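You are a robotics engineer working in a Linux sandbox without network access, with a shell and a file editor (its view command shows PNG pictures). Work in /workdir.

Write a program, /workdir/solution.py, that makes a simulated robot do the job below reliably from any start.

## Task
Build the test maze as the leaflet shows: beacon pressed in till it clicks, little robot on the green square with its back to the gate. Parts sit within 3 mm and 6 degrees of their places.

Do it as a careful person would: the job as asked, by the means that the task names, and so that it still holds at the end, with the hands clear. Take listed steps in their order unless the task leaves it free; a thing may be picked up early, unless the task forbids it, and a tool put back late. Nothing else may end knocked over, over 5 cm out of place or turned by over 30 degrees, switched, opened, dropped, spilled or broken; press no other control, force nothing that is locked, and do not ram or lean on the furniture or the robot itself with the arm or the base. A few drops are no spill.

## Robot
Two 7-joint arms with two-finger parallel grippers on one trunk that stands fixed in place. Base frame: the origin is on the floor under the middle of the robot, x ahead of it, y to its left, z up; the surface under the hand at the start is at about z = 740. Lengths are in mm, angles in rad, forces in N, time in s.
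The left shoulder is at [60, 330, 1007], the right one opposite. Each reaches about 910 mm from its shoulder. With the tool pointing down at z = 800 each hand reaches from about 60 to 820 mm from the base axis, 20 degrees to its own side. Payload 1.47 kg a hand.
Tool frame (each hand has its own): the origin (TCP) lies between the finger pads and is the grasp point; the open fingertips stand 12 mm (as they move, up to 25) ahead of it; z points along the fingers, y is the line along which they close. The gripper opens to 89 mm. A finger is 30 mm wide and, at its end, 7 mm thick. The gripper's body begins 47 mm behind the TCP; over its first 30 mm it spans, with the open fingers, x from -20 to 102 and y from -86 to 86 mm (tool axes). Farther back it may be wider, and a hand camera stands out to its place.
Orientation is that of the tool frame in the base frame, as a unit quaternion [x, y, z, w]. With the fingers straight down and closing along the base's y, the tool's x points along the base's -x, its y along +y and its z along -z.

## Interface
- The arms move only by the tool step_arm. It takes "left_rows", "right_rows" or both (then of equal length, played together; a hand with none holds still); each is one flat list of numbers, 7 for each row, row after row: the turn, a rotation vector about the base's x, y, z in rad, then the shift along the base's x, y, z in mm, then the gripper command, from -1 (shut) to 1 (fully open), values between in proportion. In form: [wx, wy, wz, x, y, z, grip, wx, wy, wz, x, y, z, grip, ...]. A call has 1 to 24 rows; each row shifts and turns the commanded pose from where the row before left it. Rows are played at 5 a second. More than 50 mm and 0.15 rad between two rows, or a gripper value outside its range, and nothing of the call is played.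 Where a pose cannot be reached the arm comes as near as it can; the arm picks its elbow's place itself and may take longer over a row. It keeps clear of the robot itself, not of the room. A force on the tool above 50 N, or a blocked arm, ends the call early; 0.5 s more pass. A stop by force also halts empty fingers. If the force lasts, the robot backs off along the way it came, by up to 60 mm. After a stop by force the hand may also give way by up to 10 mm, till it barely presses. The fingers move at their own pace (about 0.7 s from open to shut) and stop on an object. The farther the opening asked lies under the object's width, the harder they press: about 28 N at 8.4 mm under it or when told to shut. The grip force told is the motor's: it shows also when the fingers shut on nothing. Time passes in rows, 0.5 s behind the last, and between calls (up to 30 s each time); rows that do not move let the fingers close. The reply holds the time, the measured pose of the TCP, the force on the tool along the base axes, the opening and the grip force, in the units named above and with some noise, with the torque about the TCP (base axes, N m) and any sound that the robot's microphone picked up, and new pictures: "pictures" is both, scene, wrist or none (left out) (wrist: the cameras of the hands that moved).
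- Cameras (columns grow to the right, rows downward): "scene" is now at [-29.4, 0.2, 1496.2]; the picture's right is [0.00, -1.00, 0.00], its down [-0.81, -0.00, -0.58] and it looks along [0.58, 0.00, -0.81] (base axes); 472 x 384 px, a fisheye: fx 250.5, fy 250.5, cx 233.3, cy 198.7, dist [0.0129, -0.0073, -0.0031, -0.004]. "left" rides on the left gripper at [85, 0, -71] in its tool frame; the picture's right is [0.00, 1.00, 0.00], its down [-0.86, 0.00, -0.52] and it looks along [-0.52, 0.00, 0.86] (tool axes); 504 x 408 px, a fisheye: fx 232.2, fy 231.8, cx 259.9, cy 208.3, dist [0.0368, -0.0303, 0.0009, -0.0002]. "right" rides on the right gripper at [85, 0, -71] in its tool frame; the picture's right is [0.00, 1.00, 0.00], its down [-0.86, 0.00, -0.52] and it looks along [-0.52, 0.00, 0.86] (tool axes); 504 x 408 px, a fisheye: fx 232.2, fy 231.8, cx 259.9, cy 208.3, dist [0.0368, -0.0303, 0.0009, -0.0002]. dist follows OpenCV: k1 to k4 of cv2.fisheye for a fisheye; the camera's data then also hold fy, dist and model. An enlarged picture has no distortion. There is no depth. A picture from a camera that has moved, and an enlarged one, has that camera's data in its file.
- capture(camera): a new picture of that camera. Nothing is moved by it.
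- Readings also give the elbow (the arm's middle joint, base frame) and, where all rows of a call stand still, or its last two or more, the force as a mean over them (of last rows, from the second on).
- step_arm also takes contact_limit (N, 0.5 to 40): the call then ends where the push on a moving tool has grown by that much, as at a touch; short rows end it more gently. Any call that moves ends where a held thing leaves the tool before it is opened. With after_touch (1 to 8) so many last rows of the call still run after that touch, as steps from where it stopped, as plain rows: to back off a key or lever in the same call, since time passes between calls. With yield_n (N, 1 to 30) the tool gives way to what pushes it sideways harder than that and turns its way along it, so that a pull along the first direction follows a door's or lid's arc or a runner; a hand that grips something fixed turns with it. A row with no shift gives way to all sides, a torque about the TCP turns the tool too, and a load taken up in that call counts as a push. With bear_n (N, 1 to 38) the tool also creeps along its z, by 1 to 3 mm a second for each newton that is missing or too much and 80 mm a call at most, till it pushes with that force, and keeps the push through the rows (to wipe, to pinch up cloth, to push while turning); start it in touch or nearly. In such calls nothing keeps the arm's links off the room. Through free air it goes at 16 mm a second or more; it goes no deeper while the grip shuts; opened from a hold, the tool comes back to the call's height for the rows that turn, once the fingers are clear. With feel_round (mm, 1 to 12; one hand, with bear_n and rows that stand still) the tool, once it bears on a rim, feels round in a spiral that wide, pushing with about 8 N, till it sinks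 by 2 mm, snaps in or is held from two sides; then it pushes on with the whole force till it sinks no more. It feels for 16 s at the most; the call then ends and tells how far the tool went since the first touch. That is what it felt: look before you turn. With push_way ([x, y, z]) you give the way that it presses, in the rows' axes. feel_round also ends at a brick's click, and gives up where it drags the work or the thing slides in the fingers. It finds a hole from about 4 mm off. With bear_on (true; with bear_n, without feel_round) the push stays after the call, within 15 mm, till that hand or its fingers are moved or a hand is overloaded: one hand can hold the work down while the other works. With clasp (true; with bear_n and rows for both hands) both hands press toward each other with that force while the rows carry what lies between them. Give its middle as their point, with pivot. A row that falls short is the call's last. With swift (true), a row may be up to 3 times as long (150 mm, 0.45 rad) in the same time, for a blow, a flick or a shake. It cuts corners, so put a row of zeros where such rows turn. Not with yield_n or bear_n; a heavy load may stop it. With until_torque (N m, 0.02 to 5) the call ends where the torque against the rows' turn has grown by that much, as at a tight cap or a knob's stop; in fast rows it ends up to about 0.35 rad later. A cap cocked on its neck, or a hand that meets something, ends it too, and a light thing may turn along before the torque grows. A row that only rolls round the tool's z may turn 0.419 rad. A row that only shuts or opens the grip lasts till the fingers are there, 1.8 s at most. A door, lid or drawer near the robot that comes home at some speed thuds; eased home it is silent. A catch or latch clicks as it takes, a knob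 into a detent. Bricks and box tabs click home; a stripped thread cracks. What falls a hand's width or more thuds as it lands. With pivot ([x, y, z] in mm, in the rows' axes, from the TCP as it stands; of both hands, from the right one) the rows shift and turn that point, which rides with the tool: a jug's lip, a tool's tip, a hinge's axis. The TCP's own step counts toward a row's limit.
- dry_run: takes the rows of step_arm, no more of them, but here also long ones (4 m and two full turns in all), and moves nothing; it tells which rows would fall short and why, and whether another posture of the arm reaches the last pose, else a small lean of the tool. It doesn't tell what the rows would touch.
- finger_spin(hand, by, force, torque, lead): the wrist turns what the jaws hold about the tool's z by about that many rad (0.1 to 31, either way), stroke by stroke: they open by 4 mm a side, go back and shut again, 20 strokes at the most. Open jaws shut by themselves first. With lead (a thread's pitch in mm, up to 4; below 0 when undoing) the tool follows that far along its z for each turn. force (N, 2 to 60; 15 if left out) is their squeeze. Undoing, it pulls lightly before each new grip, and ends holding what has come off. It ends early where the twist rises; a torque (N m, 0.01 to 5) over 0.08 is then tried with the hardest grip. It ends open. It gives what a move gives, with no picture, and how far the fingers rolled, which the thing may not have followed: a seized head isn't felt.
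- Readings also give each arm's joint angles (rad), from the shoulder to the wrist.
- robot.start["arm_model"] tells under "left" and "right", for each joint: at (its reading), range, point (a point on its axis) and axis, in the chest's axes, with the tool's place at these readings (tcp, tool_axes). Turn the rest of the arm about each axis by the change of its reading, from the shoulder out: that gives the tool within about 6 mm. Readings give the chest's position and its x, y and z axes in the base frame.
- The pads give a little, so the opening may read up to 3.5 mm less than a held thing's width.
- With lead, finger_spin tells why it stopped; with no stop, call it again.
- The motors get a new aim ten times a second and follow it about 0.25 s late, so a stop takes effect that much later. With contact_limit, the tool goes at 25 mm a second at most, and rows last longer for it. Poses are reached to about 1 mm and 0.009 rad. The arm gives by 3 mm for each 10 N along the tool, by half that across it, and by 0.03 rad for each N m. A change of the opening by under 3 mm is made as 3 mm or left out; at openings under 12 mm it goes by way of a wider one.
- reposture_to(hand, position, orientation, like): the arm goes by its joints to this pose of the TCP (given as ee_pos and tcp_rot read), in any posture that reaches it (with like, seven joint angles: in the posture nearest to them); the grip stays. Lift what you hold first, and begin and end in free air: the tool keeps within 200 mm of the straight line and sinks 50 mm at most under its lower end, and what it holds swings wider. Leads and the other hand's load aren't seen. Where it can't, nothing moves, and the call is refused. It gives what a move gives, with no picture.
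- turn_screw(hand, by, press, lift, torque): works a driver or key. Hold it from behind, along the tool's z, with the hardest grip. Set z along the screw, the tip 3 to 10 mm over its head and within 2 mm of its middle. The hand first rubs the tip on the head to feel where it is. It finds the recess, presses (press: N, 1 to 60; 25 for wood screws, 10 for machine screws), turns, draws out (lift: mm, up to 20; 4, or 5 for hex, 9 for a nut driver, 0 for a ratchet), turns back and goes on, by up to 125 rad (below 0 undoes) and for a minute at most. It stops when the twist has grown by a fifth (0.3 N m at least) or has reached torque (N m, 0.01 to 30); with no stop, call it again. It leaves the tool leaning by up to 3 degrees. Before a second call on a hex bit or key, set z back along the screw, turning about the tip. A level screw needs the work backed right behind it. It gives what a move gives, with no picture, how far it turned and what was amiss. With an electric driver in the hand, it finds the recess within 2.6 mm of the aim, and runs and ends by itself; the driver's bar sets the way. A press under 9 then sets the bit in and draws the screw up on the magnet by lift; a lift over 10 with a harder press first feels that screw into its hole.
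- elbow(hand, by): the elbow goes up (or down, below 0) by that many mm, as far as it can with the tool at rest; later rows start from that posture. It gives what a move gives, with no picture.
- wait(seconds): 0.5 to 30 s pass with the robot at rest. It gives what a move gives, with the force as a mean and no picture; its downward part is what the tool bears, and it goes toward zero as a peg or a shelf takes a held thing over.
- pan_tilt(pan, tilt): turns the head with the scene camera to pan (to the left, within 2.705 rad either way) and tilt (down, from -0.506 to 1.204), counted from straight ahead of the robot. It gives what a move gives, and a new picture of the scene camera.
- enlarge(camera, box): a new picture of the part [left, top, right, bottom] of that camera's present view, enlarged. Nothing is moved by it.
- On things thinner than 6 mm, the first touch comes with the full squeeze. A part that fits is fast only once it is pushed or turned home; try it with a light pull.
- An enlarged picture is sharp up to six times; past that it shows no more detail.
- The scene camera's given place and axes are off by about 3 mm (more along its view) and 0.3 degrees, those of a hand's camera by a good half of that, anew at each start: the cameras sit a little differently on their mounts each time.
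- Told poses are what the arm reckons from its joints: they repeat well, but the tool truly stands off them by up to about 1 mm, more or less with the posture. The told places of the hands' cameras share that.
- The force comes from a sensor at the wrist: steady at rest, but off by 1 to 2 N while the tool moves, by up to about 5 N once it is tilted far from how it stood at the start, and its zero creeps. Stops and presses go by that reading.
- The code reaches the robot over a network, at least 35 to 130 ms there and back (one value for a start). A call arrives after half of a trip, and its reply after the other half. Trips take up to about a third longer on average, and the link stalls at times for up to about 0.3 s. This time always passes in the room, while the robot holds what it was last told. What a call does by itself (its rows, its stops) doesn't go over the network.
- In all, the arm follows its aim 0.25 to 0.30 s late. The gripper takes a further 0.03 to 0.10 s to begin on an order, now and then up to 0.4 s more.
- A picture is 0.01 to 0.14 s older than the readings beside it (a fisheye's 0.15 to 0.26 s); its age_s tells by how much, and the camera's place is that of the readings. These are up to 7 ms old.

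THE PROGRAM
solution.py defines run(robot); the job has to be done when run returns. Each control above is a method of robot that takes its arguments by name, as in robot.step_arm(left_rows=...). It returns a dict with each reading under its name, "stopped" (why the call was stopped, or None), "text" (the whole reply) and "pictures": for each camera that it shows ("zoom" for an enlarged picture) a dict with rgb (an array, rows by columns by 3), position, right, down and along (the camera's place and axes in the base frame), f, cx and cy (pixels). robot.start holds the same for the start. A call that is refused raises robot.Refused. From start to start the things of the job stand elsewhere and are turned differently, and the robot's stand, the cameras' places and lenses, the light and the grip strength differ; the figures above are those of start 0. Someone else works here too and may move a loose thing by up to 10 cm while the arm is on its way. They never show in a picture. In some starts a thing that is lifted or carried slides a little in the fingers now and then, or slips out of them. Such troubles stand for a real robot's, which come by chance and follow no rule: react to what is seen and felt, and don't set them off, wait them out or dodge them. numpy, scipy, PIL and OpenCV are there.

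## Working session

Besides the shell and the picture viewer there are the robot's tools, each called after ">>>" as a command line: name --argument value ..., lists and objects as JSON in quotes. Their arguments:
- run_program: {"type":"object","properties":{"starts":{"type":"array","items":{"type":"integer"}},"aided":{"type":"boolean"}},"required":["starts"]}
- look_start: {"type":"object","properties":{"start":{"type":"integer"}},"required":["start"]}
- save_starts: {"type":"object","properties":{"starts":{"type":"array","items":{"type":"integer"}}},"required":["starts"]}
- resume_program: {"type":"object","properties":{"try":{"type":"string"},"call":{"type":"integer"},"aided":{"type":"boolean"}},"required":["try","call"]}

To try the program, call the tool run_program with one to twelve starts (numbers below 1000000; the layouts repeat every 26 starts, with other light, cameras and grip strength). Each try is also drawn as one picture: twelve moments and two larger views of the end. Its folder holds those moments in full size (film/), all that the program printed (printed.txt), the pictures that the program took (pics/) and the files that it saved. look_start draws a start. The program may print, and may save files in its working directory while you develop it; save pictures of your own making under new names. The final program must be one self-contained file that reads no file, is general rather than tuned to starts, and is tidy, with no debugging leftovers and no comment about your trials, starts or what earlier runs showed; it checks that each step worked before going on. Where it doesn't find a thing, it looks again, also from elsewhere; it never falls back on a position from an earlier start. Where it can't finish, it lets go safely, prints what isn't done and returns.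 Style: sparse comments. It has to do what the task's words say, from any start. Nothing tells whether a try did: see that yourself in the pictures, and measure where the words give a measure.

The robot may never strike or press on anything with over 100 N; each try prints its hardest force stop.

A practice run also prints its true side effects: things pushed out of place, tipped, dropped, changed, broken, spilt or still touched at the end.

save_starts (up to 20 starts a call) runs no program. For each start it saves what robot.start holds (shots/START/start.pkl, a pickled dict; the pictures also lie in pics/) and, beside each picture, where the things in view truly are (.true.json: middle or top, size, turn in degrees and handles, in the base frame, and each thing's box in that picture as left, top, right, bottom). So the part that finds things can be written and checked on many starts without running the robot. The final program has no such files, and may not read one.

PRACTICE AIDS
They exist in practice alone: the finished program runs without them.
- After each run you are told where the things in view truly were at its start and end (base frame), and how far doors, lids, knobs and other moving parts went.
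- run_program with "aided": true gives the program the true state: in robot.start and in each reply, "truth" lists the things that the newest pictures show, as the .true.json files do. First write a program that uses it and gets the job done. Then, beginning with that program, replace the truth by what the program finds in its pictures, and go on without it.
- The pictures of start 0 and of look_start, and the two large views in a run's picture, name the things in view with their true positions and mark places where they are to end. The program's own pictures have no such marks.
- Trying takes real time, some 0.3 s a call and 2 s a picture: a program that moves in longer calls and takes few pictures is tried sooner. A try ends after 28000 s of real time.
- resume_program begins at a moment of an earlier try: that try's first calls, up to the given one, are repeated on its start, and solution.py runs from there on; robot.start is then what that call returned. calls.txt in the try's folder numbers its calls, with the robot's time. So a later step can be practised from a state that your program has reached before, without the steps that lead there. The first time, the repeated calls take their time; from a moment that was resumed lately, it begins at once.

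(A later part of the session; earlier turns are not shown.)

```bash
cd /workdir && cat src/50_rig.py src/60_plan.py
```

```text
# ---------------------------------------------------------------- the robot

def camera_pose(picture):
    axes = np.array([picture['right'], picture['down'], picture['along']], float).T
    return frame(picture['position'], Rotation.from_matrix(axes).as_matrix())


def finger_outline(width):
    """The edges of the open fingers that the hand's camera sees against the background."""
    tip, half = fingertip(width), width / 2 + 0.45
    extents = [(span(15), (s * half, s * (half + 7.3)), (tip - PAD_LENGTH, tip)) for s in (-1, 1)]
    shape = Shape([block(*extent, DARK) for extent in extents], extents, spacing=1.0)
    x, y, z = shape.edges[:, 0], abs(shape.edges[:, 1]) - half, shape.edges[:, 2] - tip
    inner = (y < 0.1) & (((x < -14.9) & (abs(z + 18) < 15)) | ((z > -0.1) & (abs(x) < 11)))
    shape.edges = shape.edges[inner | ((y > 7.2) & (x > 14.9) & (abs(z + 8) < 5))]
    return shape


class Rig:
    """The robot's latest readings, its cameras and its plain motions."""

    def __init__(self, robot):
        self.robot, self.now = robot, dict(robot.start)
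        self.arms = {hand: Arm(hand, robot.start) for hand in HANDS}
        self.lenses = dict(robot.start['pictures'])
        self.mounts = {hand: inverse(self.tool(hand)) @ camera_pose(self.lenses[hand]) for hand in HANDS}
        self.gains = {camera: np.ones(3, np.float32) for camera in self.lenses}
        self.openings = {hand: self.width(hand) for hand in HANDS}
        self.aims = {hand: self.tool(hand) for hand in HANDS}
        self.clicks = 0

    def call(self, control, **arguments):
        reply = getattr(self.robot, control)(**arguments)
        self.now.update(reply)
        self.clicks += any(sound in str(reply.get('heard')) for sound in ('snap', 'click'))
        return reply

    def tool(self, hand):
        return frame(self.now[hand + '_ee_pos'], Rotation.from_quat(self.now[hand + '_tcp_rot']).as_matrix())

    def joints(self, hand):
        return np.array(self.now[hand + '_joint angles'], float)

    def width(self, hand):
        return float(self.now[hand + '_width'])

    def force(self, hand):
        return np.array(self.now[hand + '_wrist_force'], float)

    def aim_head(self, pan, tilt):
        self.lenses['scene'] = self.call('pan_tilt', pan=pan, tilt=tilt)['pictures']['scene']

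    def camera(self, name):
        return self.tool(name) @ self.mounts[name] if name in HANDS else camera_pose(self.lenses[name])

    def look(self, camera, points):
        """An enlarged picture that holds as many of the points as the camera can see."""
        lens = self.lenses[camera]
        rays = unit(apply(inverse(self.camera(camera)), points))
        middle = unit(rays.mean(0))
        aside = rays - np.outer(rays @ middle, middle)
        rays = middle + unit(aside) * np.tan(np.minimum(np.arccos((rays @ middle).clip(-1, 1)), 0.7))[:, None]
        p = np.clip(rays[:, :2] / np.maximum(rays[:, 2:], 0.01), (-1.8, -1.1), (1.8, 1.1))
        angle = np.arctan(norm(p))
        uv = unit(p) * (angle * np.polyval([*lens['dist'][::-1], 1], angle ** 2) * lens['f'])[:, None]
        uv += (lens['cx'], lens['cy'])
        size = np.array(lens['rgb'].shape[1::-1])
        low = np.clip(uv.min(0) - 3, 0, size - 40)
        high = np.clip(uv.max(0) + 3, low + 40, size)
        picture = self.call('enlarge', camera=camera, box=[int(v) for v in (*low, *high)])['pictures']['zoom']
        view = View(picture['rgb'] * (self.gains[camera] / np.float32(255)),
                    self.camera(camera), picture['f'], (picture['cx'], picture['cy']))
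        view.hand = [Hand(self.tool(camera), self.width(camera))] if camera in HANDS else []
        return view

    def calibrate(self, hand):
        """Finds where a hand's camera truly sits, from the open fingers. Says whether they showed well."""
        tool, shape = self.tool(hand), finger_outline(self.width(hand))
        views = [self.look(hand, apply(tool, s.points + 5 * unit(s.points - s.points.mean(0)))) for s in shape.solids]
        for view in views:
            view.image, view.hand = np.sqrt(view.image), []
        matcher = Matcher(views, tool[:3, 3], 200, 0.5).choose(shape, 200, tool)
        camera = self.camera(hand)
        tries = np.array([matcher.climb(shape, tool, (2, 2, 4, 0, 0, 0), 7, 400, camera[:3, :3]) for _ in range(3)])
        seen, share = refine(shape, tries[matcher.rate(tries)[0].argmax()], views, [], tool,
                             (2, 2, 4, 0.17, 0.17, 0.17), camera[:3, :3], camera[:3, 3], reach=1.0)
        if share > 0.75:
            self.mounts[hand] = inverse(seen) @ camera
        return share > 0.75

    def rows(self, hand, moves):
        grip = np.clip(2 * self.openings[hand] / FULL_OPEN - 1, -1, 1)
        return {hand + '_rows': np.c_[moves, np.full(len(moves), grip)].ravel().tolist()}

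    def play(self, hand, moves, **options):
        """Plays rows of turn and shift, and keeps track of the commanded pose. Gives why it was stopped, if it was."""
        # Rows count in tenths of a millimetre.
        moves = np.c_[moves[:, :3], np.diff(np.cumsum(moves[:, 3:], 0).round(1), axis=0, prepend=0)]
        for some in np.split(moves, range(24, len(moves), 24)):
            stopped = self.call('step_arm', **self.rows(hand, some), **options)['stopped']
            aim, tool = self.aims[hand], self.tool(hand)
            for move in some:
                aim = nudged(aim, np.roll(move, 3), aim[:3, 3])
            lost = stopped or 'bear_n' in options or apart(aim, tool) > (45 if 'contact_limit' in options else 4)
            self.aims[hand] = tool if lost else aim
            if lost:
                return stopped
        return None

    def rest(self, hand, rows=1, **options):
        return self.play(hand, np.zeros((rows, 6)), **options)

    def glide(self, hand, *poses, pace=40.0, **options):
        """Moves straight from pose to pose, by at most `pace` mm a row, with a short rest at each."""
        moves = []
        for start, end in zip((self.aims[hand], *poses), poses):
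            move = np.hstack(difference(end, start)[::-1])
            count = int(max(1, np.ceil(norm(move[3:]) / pace), np.ceil(norm(move[:3]) / np.clip(pace / 150, 0.04, 0.12))))
            moves += [move / count] * count + [np.zeros(6)]
        return self.play(hand, np.array(moves), **options)

    def shift(self, hand, vector, **options):
        return self.glide(hand, shifted(self.aims[hand], vector), **options)

    def ease(self, hand):
        """Takes off what push is left after a touch."""
        if apart(self.aims[hand], self.tool(hand)) > 1.5:
            self.glide(hand, self.tool(hand), pace=4)

    def can_trace(self, hand, poses):
        moves = np.hstack(difference(poses[1:], poses[:-1])[::-1])
        return 'every row is in reach' in self.robot.dry_run(**self.rows(hand, moves))['text']

    def trace(self, hand, poses, pace):
        """Moves a hand through poses, easing in and out."""
        poses = np.vstack([self.aims[hand][None], poses[1:]])
        shifts, twists = difference(poses[1:], poses[:-1])
        marks = np.r_[0, np.cumsum(np.maximum(norm(shifts) / pace, norm(twists) / 0.11) + 1e-6)]
        paces = np.r_[0.3, 0.7, np.ones(int(marks[-1])), 0.7, 0.3]
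        places = np.interp(np.r_[0, np.cumsum(paces)] / paces.sum() * marks[-1], marks, np.arange(len(marks)))
        legs = np.minimum(places.astype(int), len(shifts) - 1)
        shares = (places - legs)[:, None]
        poses = frame(poses[legs, :3, 3] + shares * shifts[legs], rotation(shares * twists[legs]) @ poses[legs, :3, :3])
        poses = np.vstack([poses, poses[-1:]])
        return self.play(hand, np.hstack(difference(poses[1:], poses[:-1])[::-1]))

    def grip(self, hand, opening):
        self.openings[hand] = min(opening, FULL_OPEN)
        self.rest(hand, 3)

    def open(self, hand):
        if self.width(hand) < FULL_OPEN - 1.5:
            self.grip(hand, FULL_OPEN)

    def reposture(self, hand, joints):
        pose = self.arms[hand].tool(joints)
        stopped = self.call('reposture_to', hand=hand, position=pose[:3, 3].tolist(), like=joints.tolist(),
                            orientation=Rotation.from_matrix(pose[:3, :3]).as_quat().tolist())['stopped']
        self.aims[hand] = self.tool(hand) if stopped else pose
        return stopped
# ---------------------------------------------------------------- choosing grasps and places

# Where the pads can take a part: a frame whose y is the closing line, the width, the half sizes, a cost,
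# and the angle by which the part swings round as the fingers shut.
Face = collections.namedtuple('Face', 'frame width halves cost swing', defaults=(0, 0))
WALL_FACES = [Face(frame((0, 0, 18)), 10, (33, 18)), Face(frame((0, 0, 18)) @ turn(X, 90), 36, (33, 5), 0.3),
              Face(frame((0, 0, 19)) @ turn(Z, 90), 74, (2, 16), 0.8)]
WALL_FACES += [Face(frame((0, 0, 18)), 10, (8, 18), abs(a) / 10, a) for a in (-50, -35, -20, 20, 35, 50)]
FACES = {
    'post': [Face(frame((0, 0, 18)) @ turn(Z, a), 16, (8, 18)) for a in (0, 90)]
    + [Face(frame((0, 0, 13)) @ turn(X, 90), 46, (3.5, 3.5), 1.5)],
    'wall': WALL_FACES,
    'gate': WALL_FACES,
    'beacon': [Face(frame((0, 0, 23.5)) @ turn(Z, a), 24, (1, 23)) for a in range(0, 180, 30)]
    + [Face(frame((0, 0, 26.2)) @ turn(X, 90), 72, (2, 2), 3)],
    'robot': [Face(frame((-6.7, 0, 37)), 24, (14, 14)), Face(frame((-6.7, 0, 31)) @ turn(Z, 90), 30, (11, 20), 0.2)],
}
LYING = {'post': [turn(Y, 90)], 'wall': [turn(X, 90), turn(X, -90)], 'gate': [turn(X, 90), turn(X, -90)],
         'beacon': [turn(Y, 90)], 'robot': []}
STANDING = {kind: [np.eye(4)] * (kind != 'beacon') for kind in PARTS}
TRUNK = Thing('trunk', np.eye(4), plain_shape(((-200, 110), span(200), (0, 1560)), PLAIN, 500))
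GOOD_MOVE, EXTRA_MOVE, CLEAR_HEIGHT = 7.0, 3.0, 105.0
# How far each finger may stand off a part, what that costs, and the least room that it must leave.
OPEN_GAPS = ((8, 0, 1), (5, 0.4, 1), (3, 1.5, 1))
WIDE_GAPS = ((36, 0, 1),)
RELEASE_GAPS = ((5, 0, 1), (3, 0.3, 1), (1.3, 0.8, 0))


class Batch:
    """Arrays of equal length that are filtered together."""

    def __init__(self, **arrays):
        self.__dict__.update(arrays)

    def __getitem__(self, index):
        return Batch(**{name: array[index] for name, array in vars(self).items()})

    def __len__(self):
        return len(self.cost)

    def feasible(self):
        return self[np.isfinite(self.cost)]

    def thinned(self, count):
        """A sample that favours the cheap ones."""
        return self[np.argsort(self.cost - 3 * np.log(RNG.random(len(self))) * RNG.random(len(self)))[:count]]

    def best_of(self, groups):
        order = np.argsort(self.cost)
        return self[order[np.sort(np.unique(groups[order], return_index=True)[1])]]

    @staticmethod
    def joined(batches):
        return Batch(**{name: np.concatenate([getattr(b, name) for b in batches]) for name in vars(batches[0])})


def unless(fine, cost):
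    return np.where(fine, cost, np.inf)


def way_up(tools):
    """The steepest direction in the plane of the pads."""
    return unit(Z - tools[..., 2:3, 1] * tools[..., :3, 1])


def face_grasps(kind, pose, index):
    """Tool poses that take a part by one pair of faces, with a cost for how weakly they hold it."""
    local, width, halves, penalty, _ = FACES[kind][index]
    face = pose @ local
    grid = combinations(*(np.linspace(-h, h, max(2, round(h / 1.3) + 1)) for h in halves))
    heights = (2, 3.5, 5.5, 8, 11, 14, 18, 22, 26, 30, 35, 40, 46)
    batches = []
    for sign, tilt in itertools.product((1, -1), range(-50, 76, 5)):
        up = way_up(face)
        across = np.cross(up, sign * face[:3, 1])
        R = np.array([across, sign * face[:3, 1], -up]).T @ spin(1, np.radians(tilt))
        points = grid @ face[:3, [0, 2]].T
        low = ((apply(pose, SHAPES[kind].corners) - face[:3, 3]) @ up).min() + 15 * abs(R[:, 0] @ up)
        reach = np.ceil((abs(points @ across).max() + 8) / 4) * 4
        tips = combinations(np.arange(-reach, reach + 1, 4), heights) @ [across, up] + low * up
        x, z = ((points @ R[:, k]) - (tips @ R[:, k])[:, None] for k in (0, 2))
        depth = np.minimum(15 - abs(x), np.minimum(-z, 34 + z))
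        keep = depth.max(1) > 3.5
        tips, depth = tips[keep], depth[keep]
        shares = (depth > 0) / (depth > 0).sum(1, keepdims=True)
        middles = shares @ points
        spread = np.sqrt(np.maximum(shares @ (points ** 2).sum(1) - (middles ** 2).sum(1), 0))
        cost = (penalty + 1.5 * ramp(depth.max(1), 13, 3) ** 2 + 2 * ramp(spread, 9, 2) ** 2 + 0.04 * norm(middles)
                + 0.5 * (tilt / 60) ** 2 + 3 * face[2, 1] ** 2)
        batches.append(Batch(tool=frame(face[:3, 3] + tips - fingertip(width) * R[:, 2], R), cost=cost,
                             width=np.full(len(cost), width), family=np.full(len(cost), 1000 * index + 200 * sign + tilt)))
    return Batch.joined(batches)


class Trouble(Exception):
    """A step didn't work; the job goes on from what can be seen."""


class Move:
    """One hand takes a part with a grasp (the tool's pose in the part's frame) and sets it down at a target."""

    def __init__(self, kind, hand, pick, target, cost):
        self.kind, self.hand, self.target, self.cost, self.goal = kind, hand, target, cost, None
        self.grasp, self.width, self.swing = pick.grasp, pick.width, pick.swing

    def tool_at(self, pose):
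        return pose @ turn(Z, self.swing) @ self.grasp


class Planner:
    def __init__(self, arms, scene, parked):
        self.arms, self.scene = arms, scene
        self.idle, self.taken = {}, []
        for hand, other in zip(HANDS, HANDS[::-1]):
            centres, radii = arms[other].spheres(parked[other])
            extents = [[span(0.8 * r, c) for c in centre] for centre, r in zip(centres, radii)]
            extents.append([span(h, c) for c, h in zip(arms[other].tool(parked[other])[:3, 3] + 70 * Z, (95, 105, 95))])
            self.idle[hand] = Thing('arm', np.eye(4), Shape([block(*extents[0], PLAIN)], extents, 100))

    def arm_clearance(self, hand, joints, others):
        centres, radii = self.arms[hand].spheres(joints)
        gaps = np.minimum(distance(centres, others + [TRUNK, self.idle[hand]]), centres[..., 2] - self.scene.table)
        return (gaps - radii).min(-1)

    def reach(self, hand, tools, others, lift=CLEAR_HEIGHT):
        """A posture for each tool pose from which the hand can rise, and its cost."""
        if not len(tools):
            return np.zeros((0, 7)), np.zeros(0)
        joints, cost = self.arms[hand].postures(tools)
        gaps = self.arm_clearance(hand, joints, others)
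        cost = unless(gaps > 5, 0.6 * cost + 2 * ramp(gaps, 35, 5) ** 2)
        fine = np.isfinite(cost)
        if lift and fine.any():
            cost[fine] += unless(self.arms[hand].follow(joints[fine], shifted(tools[fine], lift * way_up(tools[fine])), 3)[1], 0)
        return joints, cost

    def table_cost(self, tools, width):
        boxes, halves = hand_boxes(width)
        gaps = bottoms(tools[:, None] @ boxes, halves) - self.scene.table
        pads, body = gaps[:, :4].min(1), gaps[:, 4:].min(1)
        return unless((pads > 1) & (body > 3), 0.3 * ramp(pads, 5, 1) + 2 * ramp(body, 12, 3) ** 2)

    def room(self, tools, width, others, gaps):
        """For each tool pose the best gap to leave beside the part, and the cost of the room there and above."""
        best, cost, todo = np.zeros(len(tools)), np.full(len(tools), np.inf), np.arange(len(tools))
        for gap, penalty, least in gaps:
            todo = todo[cost[todo] > penalty]
            boxes, halves = hand_boxes(width, gap)
            free = clearance(tools[todo, None] @ boxes, halves, others, 8.0, 110 * way_up(tools[todo]))
            trial = unless(free > least, penalty + 5 * ramp(free, 8, 0) ** 2)
            better = trial < cost[todo]
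            best[todo[better]], cost[todo[better]] = gap, trial[better]
            todo = todo[free > gaps[-1][0] - gap - 1]
        return best, cost

    def picks(self, part, others, askew=False):
        """The grasps that can take a part where it is, each with its cost for either hand. Square ones if there are any."""
        kind, batches = part.kind, []
        askew_too = askew and abs(part.pose[2, 2]) > 0.95
        usable = [(i, face) for i, face in enumerate(FACES[kind])
                  if abs((part.pose @ face.frame)[2, 1]) < 0.75 and (askew_too or not face.swing)]
        for index, face in usable:
            pose, width = part.pose @ turn(Z, face.swing), face.width
            batch = face_grasps(kind, pose, index)
            batch.cost += self.table_cost(batch.tool, width)
            batch = batch.feasible().thinned(8000 // len(usable))
            boxes, halves = hand_boxes(width + 3)
            palm = boxes_of((span(16), span(width / 2), (-60, fingertip(width) - 42)))
            body = Thing(kind, nearest_twin(kind, pose, pose @ face.frame))
            fits = clearance(batch.tool[:, None] @ np.vstack([boxes, palm[0]]), np.vstack([halves, palm[1]]), [body], 2.0)
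            batch = batch[(fits > 1) & (not face.swing or part_clearance(kind, shifted(pose, 4 * Z)[None], others)[0] > 2)]
            batch.cost += self.room(batch.tool, width, others, WIDE_GAPS if face.swing else OPEN_GAPS)[1]
            batch.grasp, batch.swing = inverse(pose) @ batch.tool, np.full(len(batch), face.swing)
            batches.append(batch.feasible())
        picks = Batch.joined(batches)
        picks.cost += 2.5 * ramp(-picks.tool[:, 2, 0], 0.2, 0.75)
        for missed in part.misses:
            picks.cost += 3 * (norm(difference(picks.tool, missed)[1]) < 0.4) if len(picks) else 0
        picks.cost += 4 * (part_clearance(part.kind, shifted(part.pose, 6 * Z)[None], others, sweep=80 * Z) < -2.5)
        cells = np.c_[picks.family, np.round(picks.tool[:, :3, 3] / 25)]
        _, leaders, cell = np.unique(cells, axis=0, return_index=True, return_inverse=True)
        picks.ease = np.stack([self.reach(hand, picks.tool[leaders], others)[1][cell.ravel()] for hand in HANDS], 1)
        picks = picks[np.isfinite(picks.ease).any(1)]
        return picks if len(picks) or askew else self.picks(part, others, True)

    def moves(self, kind, picks, targets, others, final=False, held=False):
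        """The best move to each target that has one, cheapest first."""
        i, t = np.nonzero(targets[:, 2, :3] @ picks.grasp[:, :3, 2].T < -0.22)[::-1]
        pairs = Batch(pick=i, target=t, cost=picks.cost[i] + picks.ease[i].min(1)).thinned(60000)
        tools, widths = targets[pairs.target] @ picks.grasp[pairs.pick], picks.width[pairs.pick]
        pairs.cost += 0.5 * (np.arccos(-tools[:, 2, 2].clip(-1, 1)) / 1.05) ** 2 + 3 * tools[:, 2, 1] ** 2
        if final:
            pairs.cost += unless(widths < 31, 2 * ramp(tools[:, 2, 0], 0.3, 0.9))
        for width in np.unique(widths):
            pairs.cost[widths == width] += self.table_cost(tools[widths == width], width)
        pairs = pairs.feasible().thinned(5000)
        tools, widths = targets[pairs.target] @ picks.grasp[pairs.pick], picks.width[pairs.pick]
        for width in np.unique(widths):
            pairs.cost[widths == width] += self.room(tools[widths == width], width, others, RELEASE_GAPS)[1]
        pairs = pairs.feasible()
        pairs = pairs.best_of(picks.family[pairs.pick] * len(targets) + pairs.target)[:1200]
        options = []
        for k in range(len(HANDS)):
            option = pairs[np.isfinite(picks.ease[pairs.pick, k])]
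            if not held:
                option.cost += self.reach(HANDS[k], picks.tool[option.pick], others)[1] - picks.ease[option.pick].min(1)
            option.cost += self.reach(HANDS[k], targets[option.target] @ picks.grasp[option.pick], others)[1]
            option.hand = np.full(len(option), k)
            options.append(option.feasible())
        best = Batch.joined(options)
        best = best.best_of(best.target)
        return [Move(kind, HANDS[k], picks[i], targets[t], cost)
                for k, i, t, cost in zip(best.hand, best.pick, best.target, best.cost)]

    def spots(self, kind, rests, others):
        """Resting poses in open places on the table."""
        grid = combinations(np.arange(350, 720, 25), np.arange(-450, 451, 25), [self.scene.table + 8])
        free = distance(grid, others)
        cost = unless(free > 48, 3 * ramp(free, 120, 48) ** 2 + norm((grid[:, :2] - (420, 0)) * (1, 0.6)) / 200)
        for spot in self.taken:
            cost[norm(grid - spot) < 90] = np.inf
        chosen = []
        while np.isfinite(cost).any() and len(chosen) < 6:
            chosen.append(grid[cost.argmin()])
            cost[norm(grid - chosen[-1]) < 130] = np.inf
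        poses = [frame(spot) @ turn(Z, yaw) @ rest @ frame(-SHAPES[kind].middle)
                 for spot in chosen for rest in rests for yaw in np.arange(0, 360, 30) + RNG.uniform(0, 30)]
        return np.array([shifted(pose, (self.scene.table - lowest(kind, pose)) * Z) for pose in poses]).reshape(-1, 4, 4)

    def set_asides(self, kind, picks, others, rests):
        return self.moves(kind, picks, self.spots(kind, rests, others), others)

    def unloading(self, load, pose, others):
        """A move that sets a held part down in the open: at rest if it can, else as it hangs."""
        picks = Batch(grasp=load.grasp[None], width=np.array([load.width]), family=np.zeros(1, int), cost=np.zeros(1),
                      swing=np.zeros(1), ease=unless(np.array([HANDS]) == load.hand, 0))
        for rests in (STANDING[load.kind] + LYING[load.kind], [frame(R=pose[:3, :3])]):
            for move in self.moves(load.kind, picks, self.spots(load.kind, rests, others), others, held=True):
                return move
        raise Trouble(f'there is no place for the {load.kind}')

    def route(self, part, place, others, stops=2):
        """The cheapest series of moves found that brings a part to its place, and its cost."""
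        kind, picks = part.kind, self.picks(part, others)
        targets = twins(kind, place)[::15 if kind == 'beacon' else 1]
        best = self.moves(kind, picks, targets, others, final=True)[:1]
        cost = best[0].cost if best else np.inf
        for rests, further in ((STANDING, 0), (LYING, 0), (LYING, 1))[:3 if stops > 1 else stops]:
            if cost < GOOD_MOVE or (further and cost < 3 * GOOD_MOVE):
                break
            found = 0
            for move in self.set_asides(kind, picks, others, rests[kind])[:12]:
                if move.cost + EXTRA_MOVE + 1 > cost or found > 1:
                    break
                rest, rest_cost = self.route(Thing(kind, move.target), place, others, further)
                found += bool(rest)
                if move.cost + EXTRA_MOVE + rest_cost < cost:
                    best, cost = [move] + rest, move.cost + EXTRA_MOVE + rest_cost
        return best, cost

    def clear_level(self, loaded):
        """The height to keep above: a load goes just over the tallest part, an empty hand where it sees well."""
        tops = [apply(thing.pose, thing.shape.corners)[:, 2].max() for thing in self.scene.parts + [self.scene.board]]
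        return max(max(tops) + 20, self.scene.table + CLEAR_HEIGHT * (not loaded))

    def hover(self, hand, tool, width, load=None):
        """The posture above a tool pose, with the hand and its load clear of all that is low."""
        boxes, halves = hand_boxes(width)
        low = bottoms(tool @ boxes, halves).min()
        if load:
            low = min(low, lowest(load.kind, tool @ inverse(load.grasp)))
        up, arm = way_up(tool), self.arms[hand]
        above = shifted(tool, up * max(20, self.clear_level(load) - low) / up[2])
        joints, cost = arm.postures(np.array([tool, above]))
        followed, fine = arm.follow(joints[:1], above[None])
        if not np.isfinite(cost[0]) or not (fine[0] or np.isfinite(cost[1])):
            raise Trouble('a pose is out of reach')
        return followed[0] if fine[0] else joints[1]

    def tracks(self, hand, start, end, final, body, others):
        """Low, short series of tool poses from one posture toward another, after which the hand can go on to `final`."""
        arm, shares = self.arms[hand], np.linspace(0, 1, 24)[:, None]
        curved = arm.tool(start + shares * (end - start))
        shift, twist = difference(curved[-1], curved[0])
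        line = curved[0, :3, 3] + shares * shift
        for tools in (frame(line, rotation(shares * twist) @ curved[0, :3, :3]), frame(line, curved[:, :3, :3]), curved):
            low = bottoms(tools[:, None] @ body[0], body[1]).min(1)
            tools[:, 2, 3] += np.linspace(low[0], low[-1], len(low)) - low
            joints, fine = [start], clearance(tools[:, None] @ body[0], body[1], others + [TRUNK, self.idle[hand]]).min() > 6
            for tool in [*tools[1:], final] if fine else []:
                (posture,), (reached,) = arm.follow(joints[-1][None], tool[None], 3)
                joints.append(posture)
                fine &= reached
            if fine and self.arm_clearance(hand, np.array(joints), others).min() > 3:
                yield tools

    def passable(self, hand, starts, ends, body, others):
        """The room round the arm and a body in the tool's frame along straight joint motions; the tool's track."""
        shares = np.linspace(0, 1, 25)[:, None]
        joints = starts[:, None] * (1 - shares) + ends[:, None] * shares
        tools = self.arms[hand].tool(joints)
        boxes = tools.reshape(-1, 1, 4, 4) @ body[0]
        gaps = np.minimum(clearance(boxes, body[1], others + [TRUNK, self.idle[hand]], 20.0),
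                          bottoms(boxes, body[1]).min(1) - self.scene.table - 60).reshape(len(starts), -1)
        gaps = np.minimum(gaps, self.arm_clearance(hand, joints, others))
        return gaps, tools[..., :3, 3]

    def path(self, hand, start, end, body, others, direct=True):
        """Postures to pass through on the way from one to another."""
        arm = self.arms[hand]
        vias = (start + end) / 2 + RNG.standard_normal((400, 7)) * RNG.uniform(0.05, 0.7, (400, 1))
        vias = vias[np.argsort(norm(vias - start) + norm(vias - end))]
        vias = np.vstack([(start + end) / 2, vias[arm.margin(vias) > 0.2]])[0 if direct else 1:]
        for some in np.split(vias, [1, 20, 80, 200]):
            legs = [self.passable(hand, np.tile(q, (len(some), 1)), some, body, others) for q in (start, end)]
            fine = np.ones(len(some), bool)
            for gaps, points in legs:
                fine &= (gaps >= np.minimum(18, gaps[:, :1] - 1 + 0.1 * norm(points - points[:, :1]))).all(1)
            if fine.any():
                via = some[fine.argmax()]
                stops = [start, end] if np.allclose(via, (start + end) / 2) else [start, via, end]
                return [q for a, b in zip(stops, stops[1:]) for q in self.pieces(arm, a, b)]
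        raise Trouble('the arm has no free way')

    def pieces(self, arm, start, end):
        """A joint motion cut up so that the tool keeps near a straight line in each piece."""
        shares = np.linspace(0, 1, 13)[:, None]
        points = arm.tool(start + shares * (end - start))[:, :3, 3]
        off = points - (points[0] + shares * (points[-1] - points[0]))
        if norm(off).max() < 130 and points[:, 2].min() > points[[0, -1], 2].min() - 30:
            return [end]
        return self.pieces(arm, start, (start + end) / 2) + self.pieces(arm, (start + end) / 2, end)
```

```bash
cd /workdir && sed -n 1,350p src/70_job.py
```

```text
# ---------------------------------------------------------------- the job

WALLS = [((0, 1), (1, 1)), ((2, 0), (2, 1)), ((2, 1), (2, 2)), ((1, 2), (2, 2)), ((1, 2), (1, 3)), ((2, 3), (2, 4))]
# How far each part goes down into the board or between its posts.
ENTRY = {'post': PEG, 'beacon': PEG, 'wall': HEIGHT, 'gate': HEIGHT, 'robot': 0.0}
# A wall's way into its grooves: shift toward the leading end, height over the posts, and that end's dip in degrees.
DIP = ((-1.5, 5.5, 4.5), (-1.5, 0.3, 4.5), (1.5, 0.3, 4.5), (1.5, -2.3, 0), (0, -5, 0))
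MOST_MOVES, MOST_SETBACKS = 120, 12


def steps_of(walls):
    """The leaflet's steps: the kind of part, and its places in the board's frame from left to right."""
    slots = sorted((slot(*link) for link in walls), key=lambda pose: -pose[1, 3])
    return [('post', [frame(node(*n)) for n in sorted(HOLES, key=lambda n: n[1])]), ('beacon', [frame(SOCKET)]),
            ('wall', slots[:3]), ('wall', slots[3:]), ('robot', [frame(START + 0.7 * X)]), ('gate', [slot(*GATEWAY)])]


def spot_of(goal):
    return round(goal[0, 3]), round(goal[1, 3])


class Job:
    def __init__(self, robot):
        self.rig, self.Refused = Rig(robot), robot.Refused
        self.parked = {hand: arm.postures(pointing_down((230, 480 * arm.side, 1120), 90 * arm.side)[None])[0][0]
                       for hand, arm in self.rig.arms.items()}
        self.steps = steps_of(WALLS)
        self.scene = self.planner = self.load = self.unsure_of = None
        self.calibrated, self.presses = set(), collections.Counter()
        self.surveyed = self.clicked = self.doubt = self.reviewed = False

    # ------------------------------------------------------------ moving

    def body(self, hand):
        """The hand and its load as boxes in the tool's frame."""
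        boxes, halves = hand_boxes(self.rig.width(hand))
        if self.load and self.load.hand == hand:
            shape = SHAPES[self.load.kind]
            return np.vstack([boxes, inverse(self.load.grasp) @ shape.boxes]), np.vstack([halves, shape.halves])
        return boxes, halves

    def travel(self, hand, joints):
        """Brings an arm to a posture through free air, with the other arm out of the way."""
        for other in HANDS:
            if other != hand:
                self.park(other)
        self.go(hand, joints)

    def park(self, hand):
        if apart(self.rig.tool(hand), self.rig.arms[hand].tool(self.parked[hand])) > 20:
            self.go(hand, self.parked[hand])

    def go(self, hand, joints):
        self.rise(hand)
        for attempt in range(4):
            try:
                start = self.rig.joints(hand)
                for posture in self.planner.path(hand, start, joints, self.body(hand), self.scene.things(), not attempt):
                    stopped = self.rig.reposture(hand, posture)
                    self.check_load()
                    if stopped:
                        raise Trouble('the arm was stopped on its way')
                return
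            except self.Refused as refusal:
                log('refused', refusal)
                self.rise(hand, extra=60 * (attempt + 1))
        raise Trouble('the arm refuses the way')

    def carry(self, tool):
        """Brings the load over a pose of the tool: low and straight if the arm can, else by its joints."""
        rig, hand = self.rig, self.load.hand
        self.rise(hand)
        end = self.planner.hover(hand, tool, self.load.width, self.load)
        for track in self.planner.tracks(hand, rig.joints(hand), end, tool, self.body(hand), self.scene.things()):
            if rig.can_trace(hand, np.vstack([track, tool[None]])):
                stopped = rig.trace(hand, track, 22)
                self.check_load()
                log('  carried', stopped, apart(track[-1], rig.tool(hand)), rig.joints(hand) - end)
                if stopped:
                    raise Trouble('the arm was stopped on its way')
                if apart(track[-1], rig.tool(hand)) < 5:
                    return
                break
            log('  dry run fails')
        log('  by joints')
        self.go(hand, end)
        rig.rest(hand, 2)
        self.check_load()

    def settle(self, hand, pose, **options):
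        """Moves straight to a pose."""
        for _ in range(3):
            stopped = self.rig.glide(hand, pose, **options)
            self.check_load()
            if stopped:
                raise Trouble('the hand met something')
            if apart(pose, self.rig.aims[hand]) < 0.2:
                return
        raise Trouble('the hand fell short')

    def push(self, hand, *poses, limit, pace):
        """Moves through poses until a touch, and eases off there. Says whether it was stopped."""
        stopped = self.rig.glide(hand, *poses, pace=pace, contact_limit=limit)
        self.check_load()
        self.rig.ease(hand)
        return bool(stopped)

    def descend(self, hand, pose, limit=8.0, pace=5.0):
        """Goes over a pose and down to it along the pads, until a touch. Gives how far it stays short."""
        rig, up = self.rig, way_up(pose)
        over = shifted(pose, up * max((rig.aims[hand] - pose)[2, 3], 0) / up[2])
        if apart(over, rig.aims[hand]) > 0.3:
            self.settle(hand, over, pace=10)
        for _ in range(3):
            before = rig.aims[hand]
            stopped = self.push(hand, pose, limit=limit, pace=pace)
            short = (rig.aims[hand] - pose)[2, 3]
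            if not stopped or short < 4 or (before - rig.aims[hand])[2, 3] < 1.5:
                break
        log('  descend', bool(stopped), (rig.tool(hand) - pose)[:3, 3])
        return short

    def bear_down(self, hand, most):
        """Pushes down, harder step by step and making up for the arm's give aside. Says whether it clicked."""
        rig = self.rig
        spot, free, clicks = rig.tool(hand), rig.force(hand), rig.clicks
        for _ in range(16):
            force = rig.force(hand) - free
            if rig.clicks > clicks or force[2] > most or (spot - rig.tool(hand))[2, 3] > 12:
                break
            aside = ((spot - rig.tool(hand))[:3, 3] + 0.4 * force) * (1, 1, 0)
            rig.shift(hand, aside - 2.5 * Z, contact_limit=20)
            log('  bear', (rig.tool(hand) - spot)[:3, 3], rig.force(hand) - free, (rig.aims[hand] - spot)[:3, 3])
        rig.ease(hand)
        self.check_load()
        return rig.clicks > clicks

    def rise(self, hand, pace=12.0, extra=0.0):
        """Lifts the hand, along its pads, until it and its load are above all that is low."""
        for _ in range(4):
            tool, (boxes, halves) = self.rig.tool(hand), self.body(hand)
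            lack, up = self.planner.clear_level(self.load) + extra - bottoms(tool @ boxes, halves).min(), way_up(tool)
            if lack < 5:
                return
            self.rig.shift(hand, up * lack / up[2], pace=pace)
            self.check_load()
        if lack > 20:
            raise Trouble('the hand could not rise')

    def check_load(self):
        if self.load and self.rig.width(self.load.hand) < self.rig.openings[self.load.hand] + 2:
            kind, self.unsure_of, self.load = self.load.kind, self.held()[0].middle, None
            raise Trouble(f'the {kind} slipped out')

    # ------------------------------------------------------------ looking

    def tiles(self, camera, xs, ys, level):
        return [self.rig.look(camera, combinations(x, y, (level - 10, level + 30)))
                for x in zip(xs, xs[1:]) for y in zip(ys, ys[1:])]

    def tiled(self, camera, xs, ys, level):
        return mosaic(self.tiles(camera, xs, ys, level), level, (xs[0], xs[-1]), (min(ys), max(ys)), 0.85)

    def overview(self):
        """The whole table from the head, with both arms aside."""
        self.rig.aim_head(RNG.uniform(-0.1, 0.1) * self.doubt, 0.8)
        view = self.tiled('scene', (270, 560, 960), np.linspace(-640, 640, 5), 750)
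        self.rig.gains['scene'] *= balance(view)
        return view

    def hold_camera(self, hand, eye):
        """Brings a hand's camera to about this place, looking down and outward."""
        options = combinations((110, 60, 0, -30, -60, -100, -150, -220), (0, -40), (0, 15, 22, 30, 38), (0, 45, 90))
        tools = turn(Y, -options[:, 2]) @ pointing_down((0, 0, 0), (90 - options[:, 3]) * self.rig.arms[hand].side)
        tools[:, :3, 3] = eye + options[:, :2] @ [X, Z] - (tools @ self.rig.mounts[hand])[:, :3, 3]
        joints, cost = self.planner.reach(hand, tools, self.scene.things(), 0)
        boxes, halves = hand_boxes(FULL_OPEN)
        cost += unless(clearance(tools[:, None] @ boxes, halves, self.scene.things(), 20.0) > 19, 0)
        if not np.isfinite(cost).any():
            raise Trouble('a view is out of reach')
        self.travel(hand, joints[(cost + abs(options) @ (1 / 100, 1 / 170, 1 / 35, 1 / 20)).argmin()])
        self.rig.grip(hand, FULL_OPEN)

    def overlook(self, hand, eye, xs):
        """One side of the table from a hand's camera."""
        self.hold_camera(hand, eye)
        if hand not in self.calibrated and self.rig.calibrate(hand):
            self.calibrated.add(hand)
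        view = self.tiled(hand, xs, self.rig.arms[hand].side * np.array((-60, 160, 380, 620)), self.scene.table + 10)
        view.mark(self.scene.fixtures + view.hand)
        self.rig.gains[hand] *= balance(view)
        view.known[:] = 0
        return view

    def find_board(self):
        for hand in HANDS:
            self.rig.reposture(hand, self.parked[hand])
        view = self.overview()
        grid = combinations(range(470, 780, 7), range(-231, 232, 7), [740 + SLAB], range(-12, 13, 3))
        board = locate('board', [view], frame(grid[:, :3]) @ turn(Z, grid[:, 3]), (3, 3, 0.1, 0.02, 0.02, 1))
        if board is None:
            raise Trouble('the board is not to be seen')
        self.scene = Scene(board)
        self.scene.find_edges(view)
        self.scene.find_fixtures([view])
        self.planner = Planner(self.rig.arms, self.scene, self.parked)
        return view

    def survey(self):
        """Finds the fixtures and all loose parts afresh, from the head and from both hands."""
        overview = None if self.scene else self.find_board()
        scene, views = self.scene, []
        x, y, _ = scene.board.pose[:3, 3]
        elsewhere = RNG.uniform(-1, 1, 3) * (50, 90, 30) * (overview is None)
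        for hand in HANDS:
            side = y / 2 + 160 * self.rig.arms[hand].side
            for eye, xs in (((x + 100, side, 440), (400, 680, 960)), ((440, side, 400), (260, 600))):
                views.append(self.overlook(hand, eye + elsewhere + scene.table * Z, xs))
        if overview is None:
            self.park(HANDS[-1])
            overview = self.overview()
        views = [overview] + views
        boards = [scene.follow_board([view], search=8) for view in views]
        sure = [board for board in boards[1::2] if board is not None]
        if not sure:
            raise Trouble('the board does not show well')
        scene.move_board(levelled(np.mean(sure, 0)))
        scene.table = scene.board.pose[2, 3] - SLAB
        for view, board in zip(views, boards):
            if board is not None:
                view.pose = scene.board.pose @ inverse(board) @ view.pose
        scene.parts = scene.placed()
        scene.find_fixtures([views[0], views[1], views[3]])
        scene.discover(views)
        self.surveyed = True
        keep('survey', views, scene)
        log('survey', scene.board.pose[:3, 3], [f.kind for f in scene.fixtures], [(str(p), round(float(lean(p.pose))), round(float(p.quality), 2)) for p in scene.loose()])

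    def inspect(self, hand, point, radius):
        view = self.rig.look(hand, around(point, radius, 40))
        keep('before', [view], self.scene, self.held(), draw=False, point=point, radius=radius)
        self.scene.update(view, point, radius, self.held())
        keep('inspect', [view], self.scene, self.held())

    def look_round(self, point):
        """Goes to see what lies round a point."""
        point = np.r_[point[:2], self.scene.table + SLAB]
        hand = HANDS[int(point[1] < 0)]
        self.hold_camera(hand, point + (0, -70 * self.rig.arms[hand].side, 270) + RNG.uniform(-40, 40, 3) * (1, 1, 0))
        for radius in (170, 80):
            self.inspect(hand, point, radius)

    def sight_board(self, views):
        board = self.scene.follow_board(views, self.held())
        if board is not None:
            self.scene.move_board(board)

    def review(self):
        """Looks over the maze from either side. A part that isn't as it was left counts as loose again."""
        scene, unseen = self.scene, self.scene.placed()
        x, y, z = scene.board.pose[:3, 3]
        for hand in HANDS:
            if unseen:
                self.hold_camera(hand, np.array([x - 150, y + 10 * self.rig.arms[hand].side, z + 270]))
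                views = self.tiles(hand, x + np.array([-140, 0, 140]), y + np.array([-180, 0, 180]), z + 10)
                self.sight_board(views)
                unseen = [part for part in unseen if not scene.seated(part, part.goal, views)]
                keep('review', views, scene)
        for part in unseen:
            part.goal = None
        self.doubt, self.reviewed = False, True

    def held(self):
        if not self.load:
            return []
        return [Thing(self.load.kind, self.rig.tool(self.load.hand) @ inverse(self.load.grasp))]

    def measure_load(self):
        """Corrects the grasp by how the part shows between the fingers. Gives the view, if it showed well."""
        move = self.load
        for _ in range(2):
            part, tool = self.held()[0], self.rig.tool(move.hand)
            view = self.rig.look(move.hand, around(part.middle, part.shape.radius + 8, part.shape.radius + 4))
            pose, share = fit_held(part, view, tool[:3, :3], self.scene.things())
            shift, twist = difference(pose, part.pose)
            log('  load', shift @ tool[:3, :3], np.degrees(twist @ tool[:3, :3]), '%.2f' % share)
            keep('load', [view], None, [Thing(part.kind, pose)], [part], self.scene)
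            if share > 0.35:
                move.grasp = inverse(pose) @ tool
                return view
            self.rig.rest(move.hand, 3)
            self.check_load()
        return None

    # ------------------------------------------------------------ taking and setting down

    def find_again(self, kind, pose):
        """The loose part of a kind that is at about this pose, if there is one."""
        for part in self.scene.loose(kind):
            off, turned = misfit(kind, part.pose, pose)
            if off < 10 and turned < 9:
                part.pose = nearest_twin(kind, part.pose, pose)
                return part
        if kind in self.scene.lacking():
            self.unsure_of = pose[:3, 3]
        return None

    def take(self, part, move):
        """Looks at a part from close by and takes it. Says whether it was where the move has it."""
        rig, hand, planned = self.rig, move.hand, part.pose
        part.misses.append(move.tool_at(planned))
        self.travel(hand, self.planner.hover(hand, move.tool_at(planned), FULL_OPEN))
        part.misses.pop()
        rig.grip(hand, FULL_OPEN)
        for radius in (120, part.shape.radius + 15):
            self.inspect(hand, part.middle, radius)
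            part = self.find_again(move.kind, planned)
            if part is None:
                return False
            log('  seen', (part.pose - planned)[:3, 3], np.degrees(difference(part.pose, planned)[1]), '%.2f' % part.quality)
            tool, others = move.tool_at(part.pose), self.scene.things(part)
            (gap,), (cost,) = self.planner.room(tool[None], move.width, others, WIDE_GAPS if move.swing else OPEN_GAPS)
            if not np.isfinite(cost + self.planner.table_cost(tool[None], move.width)[0]):
                return False
            if radius > 100:
                self.come_near(hand, tool)
        try:
            rig.grip(hand, move.width + 2 * gap)
            short = self.descend(hand, tool, 5, 4)
            if short > 3:
                raise Trouble(f'the fingers met something at the {part}')
            if short > 0.1:
                rig.shift(hand, way_up(tool))
            offset = (inverse(tool) @ rig.tool(hand))[:3, 3]
            rig.grip(hand, max(move.width - 10, 0))
            log('  grip', rig.width(hand), rig.force(hand))
            if not move.width - 4 < rig.width(hand) < move.width + 2:
                raise Trouble(f'the grasp of the {part} failed')
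        except Trouble:
            part.misses.append(tool)
            rig.grip(hand, move.width + 2 * gap)
            raise
        self.doubt |= self.scene.on_board(part)
        self.scene.parts.remove(part)
        self.load = move
        move.grasp = move.grasp @ frame(offset * (1, 0, 1))
        self.rise(hand, 6)
        return True

    def come_near(self, hand, tool):
```

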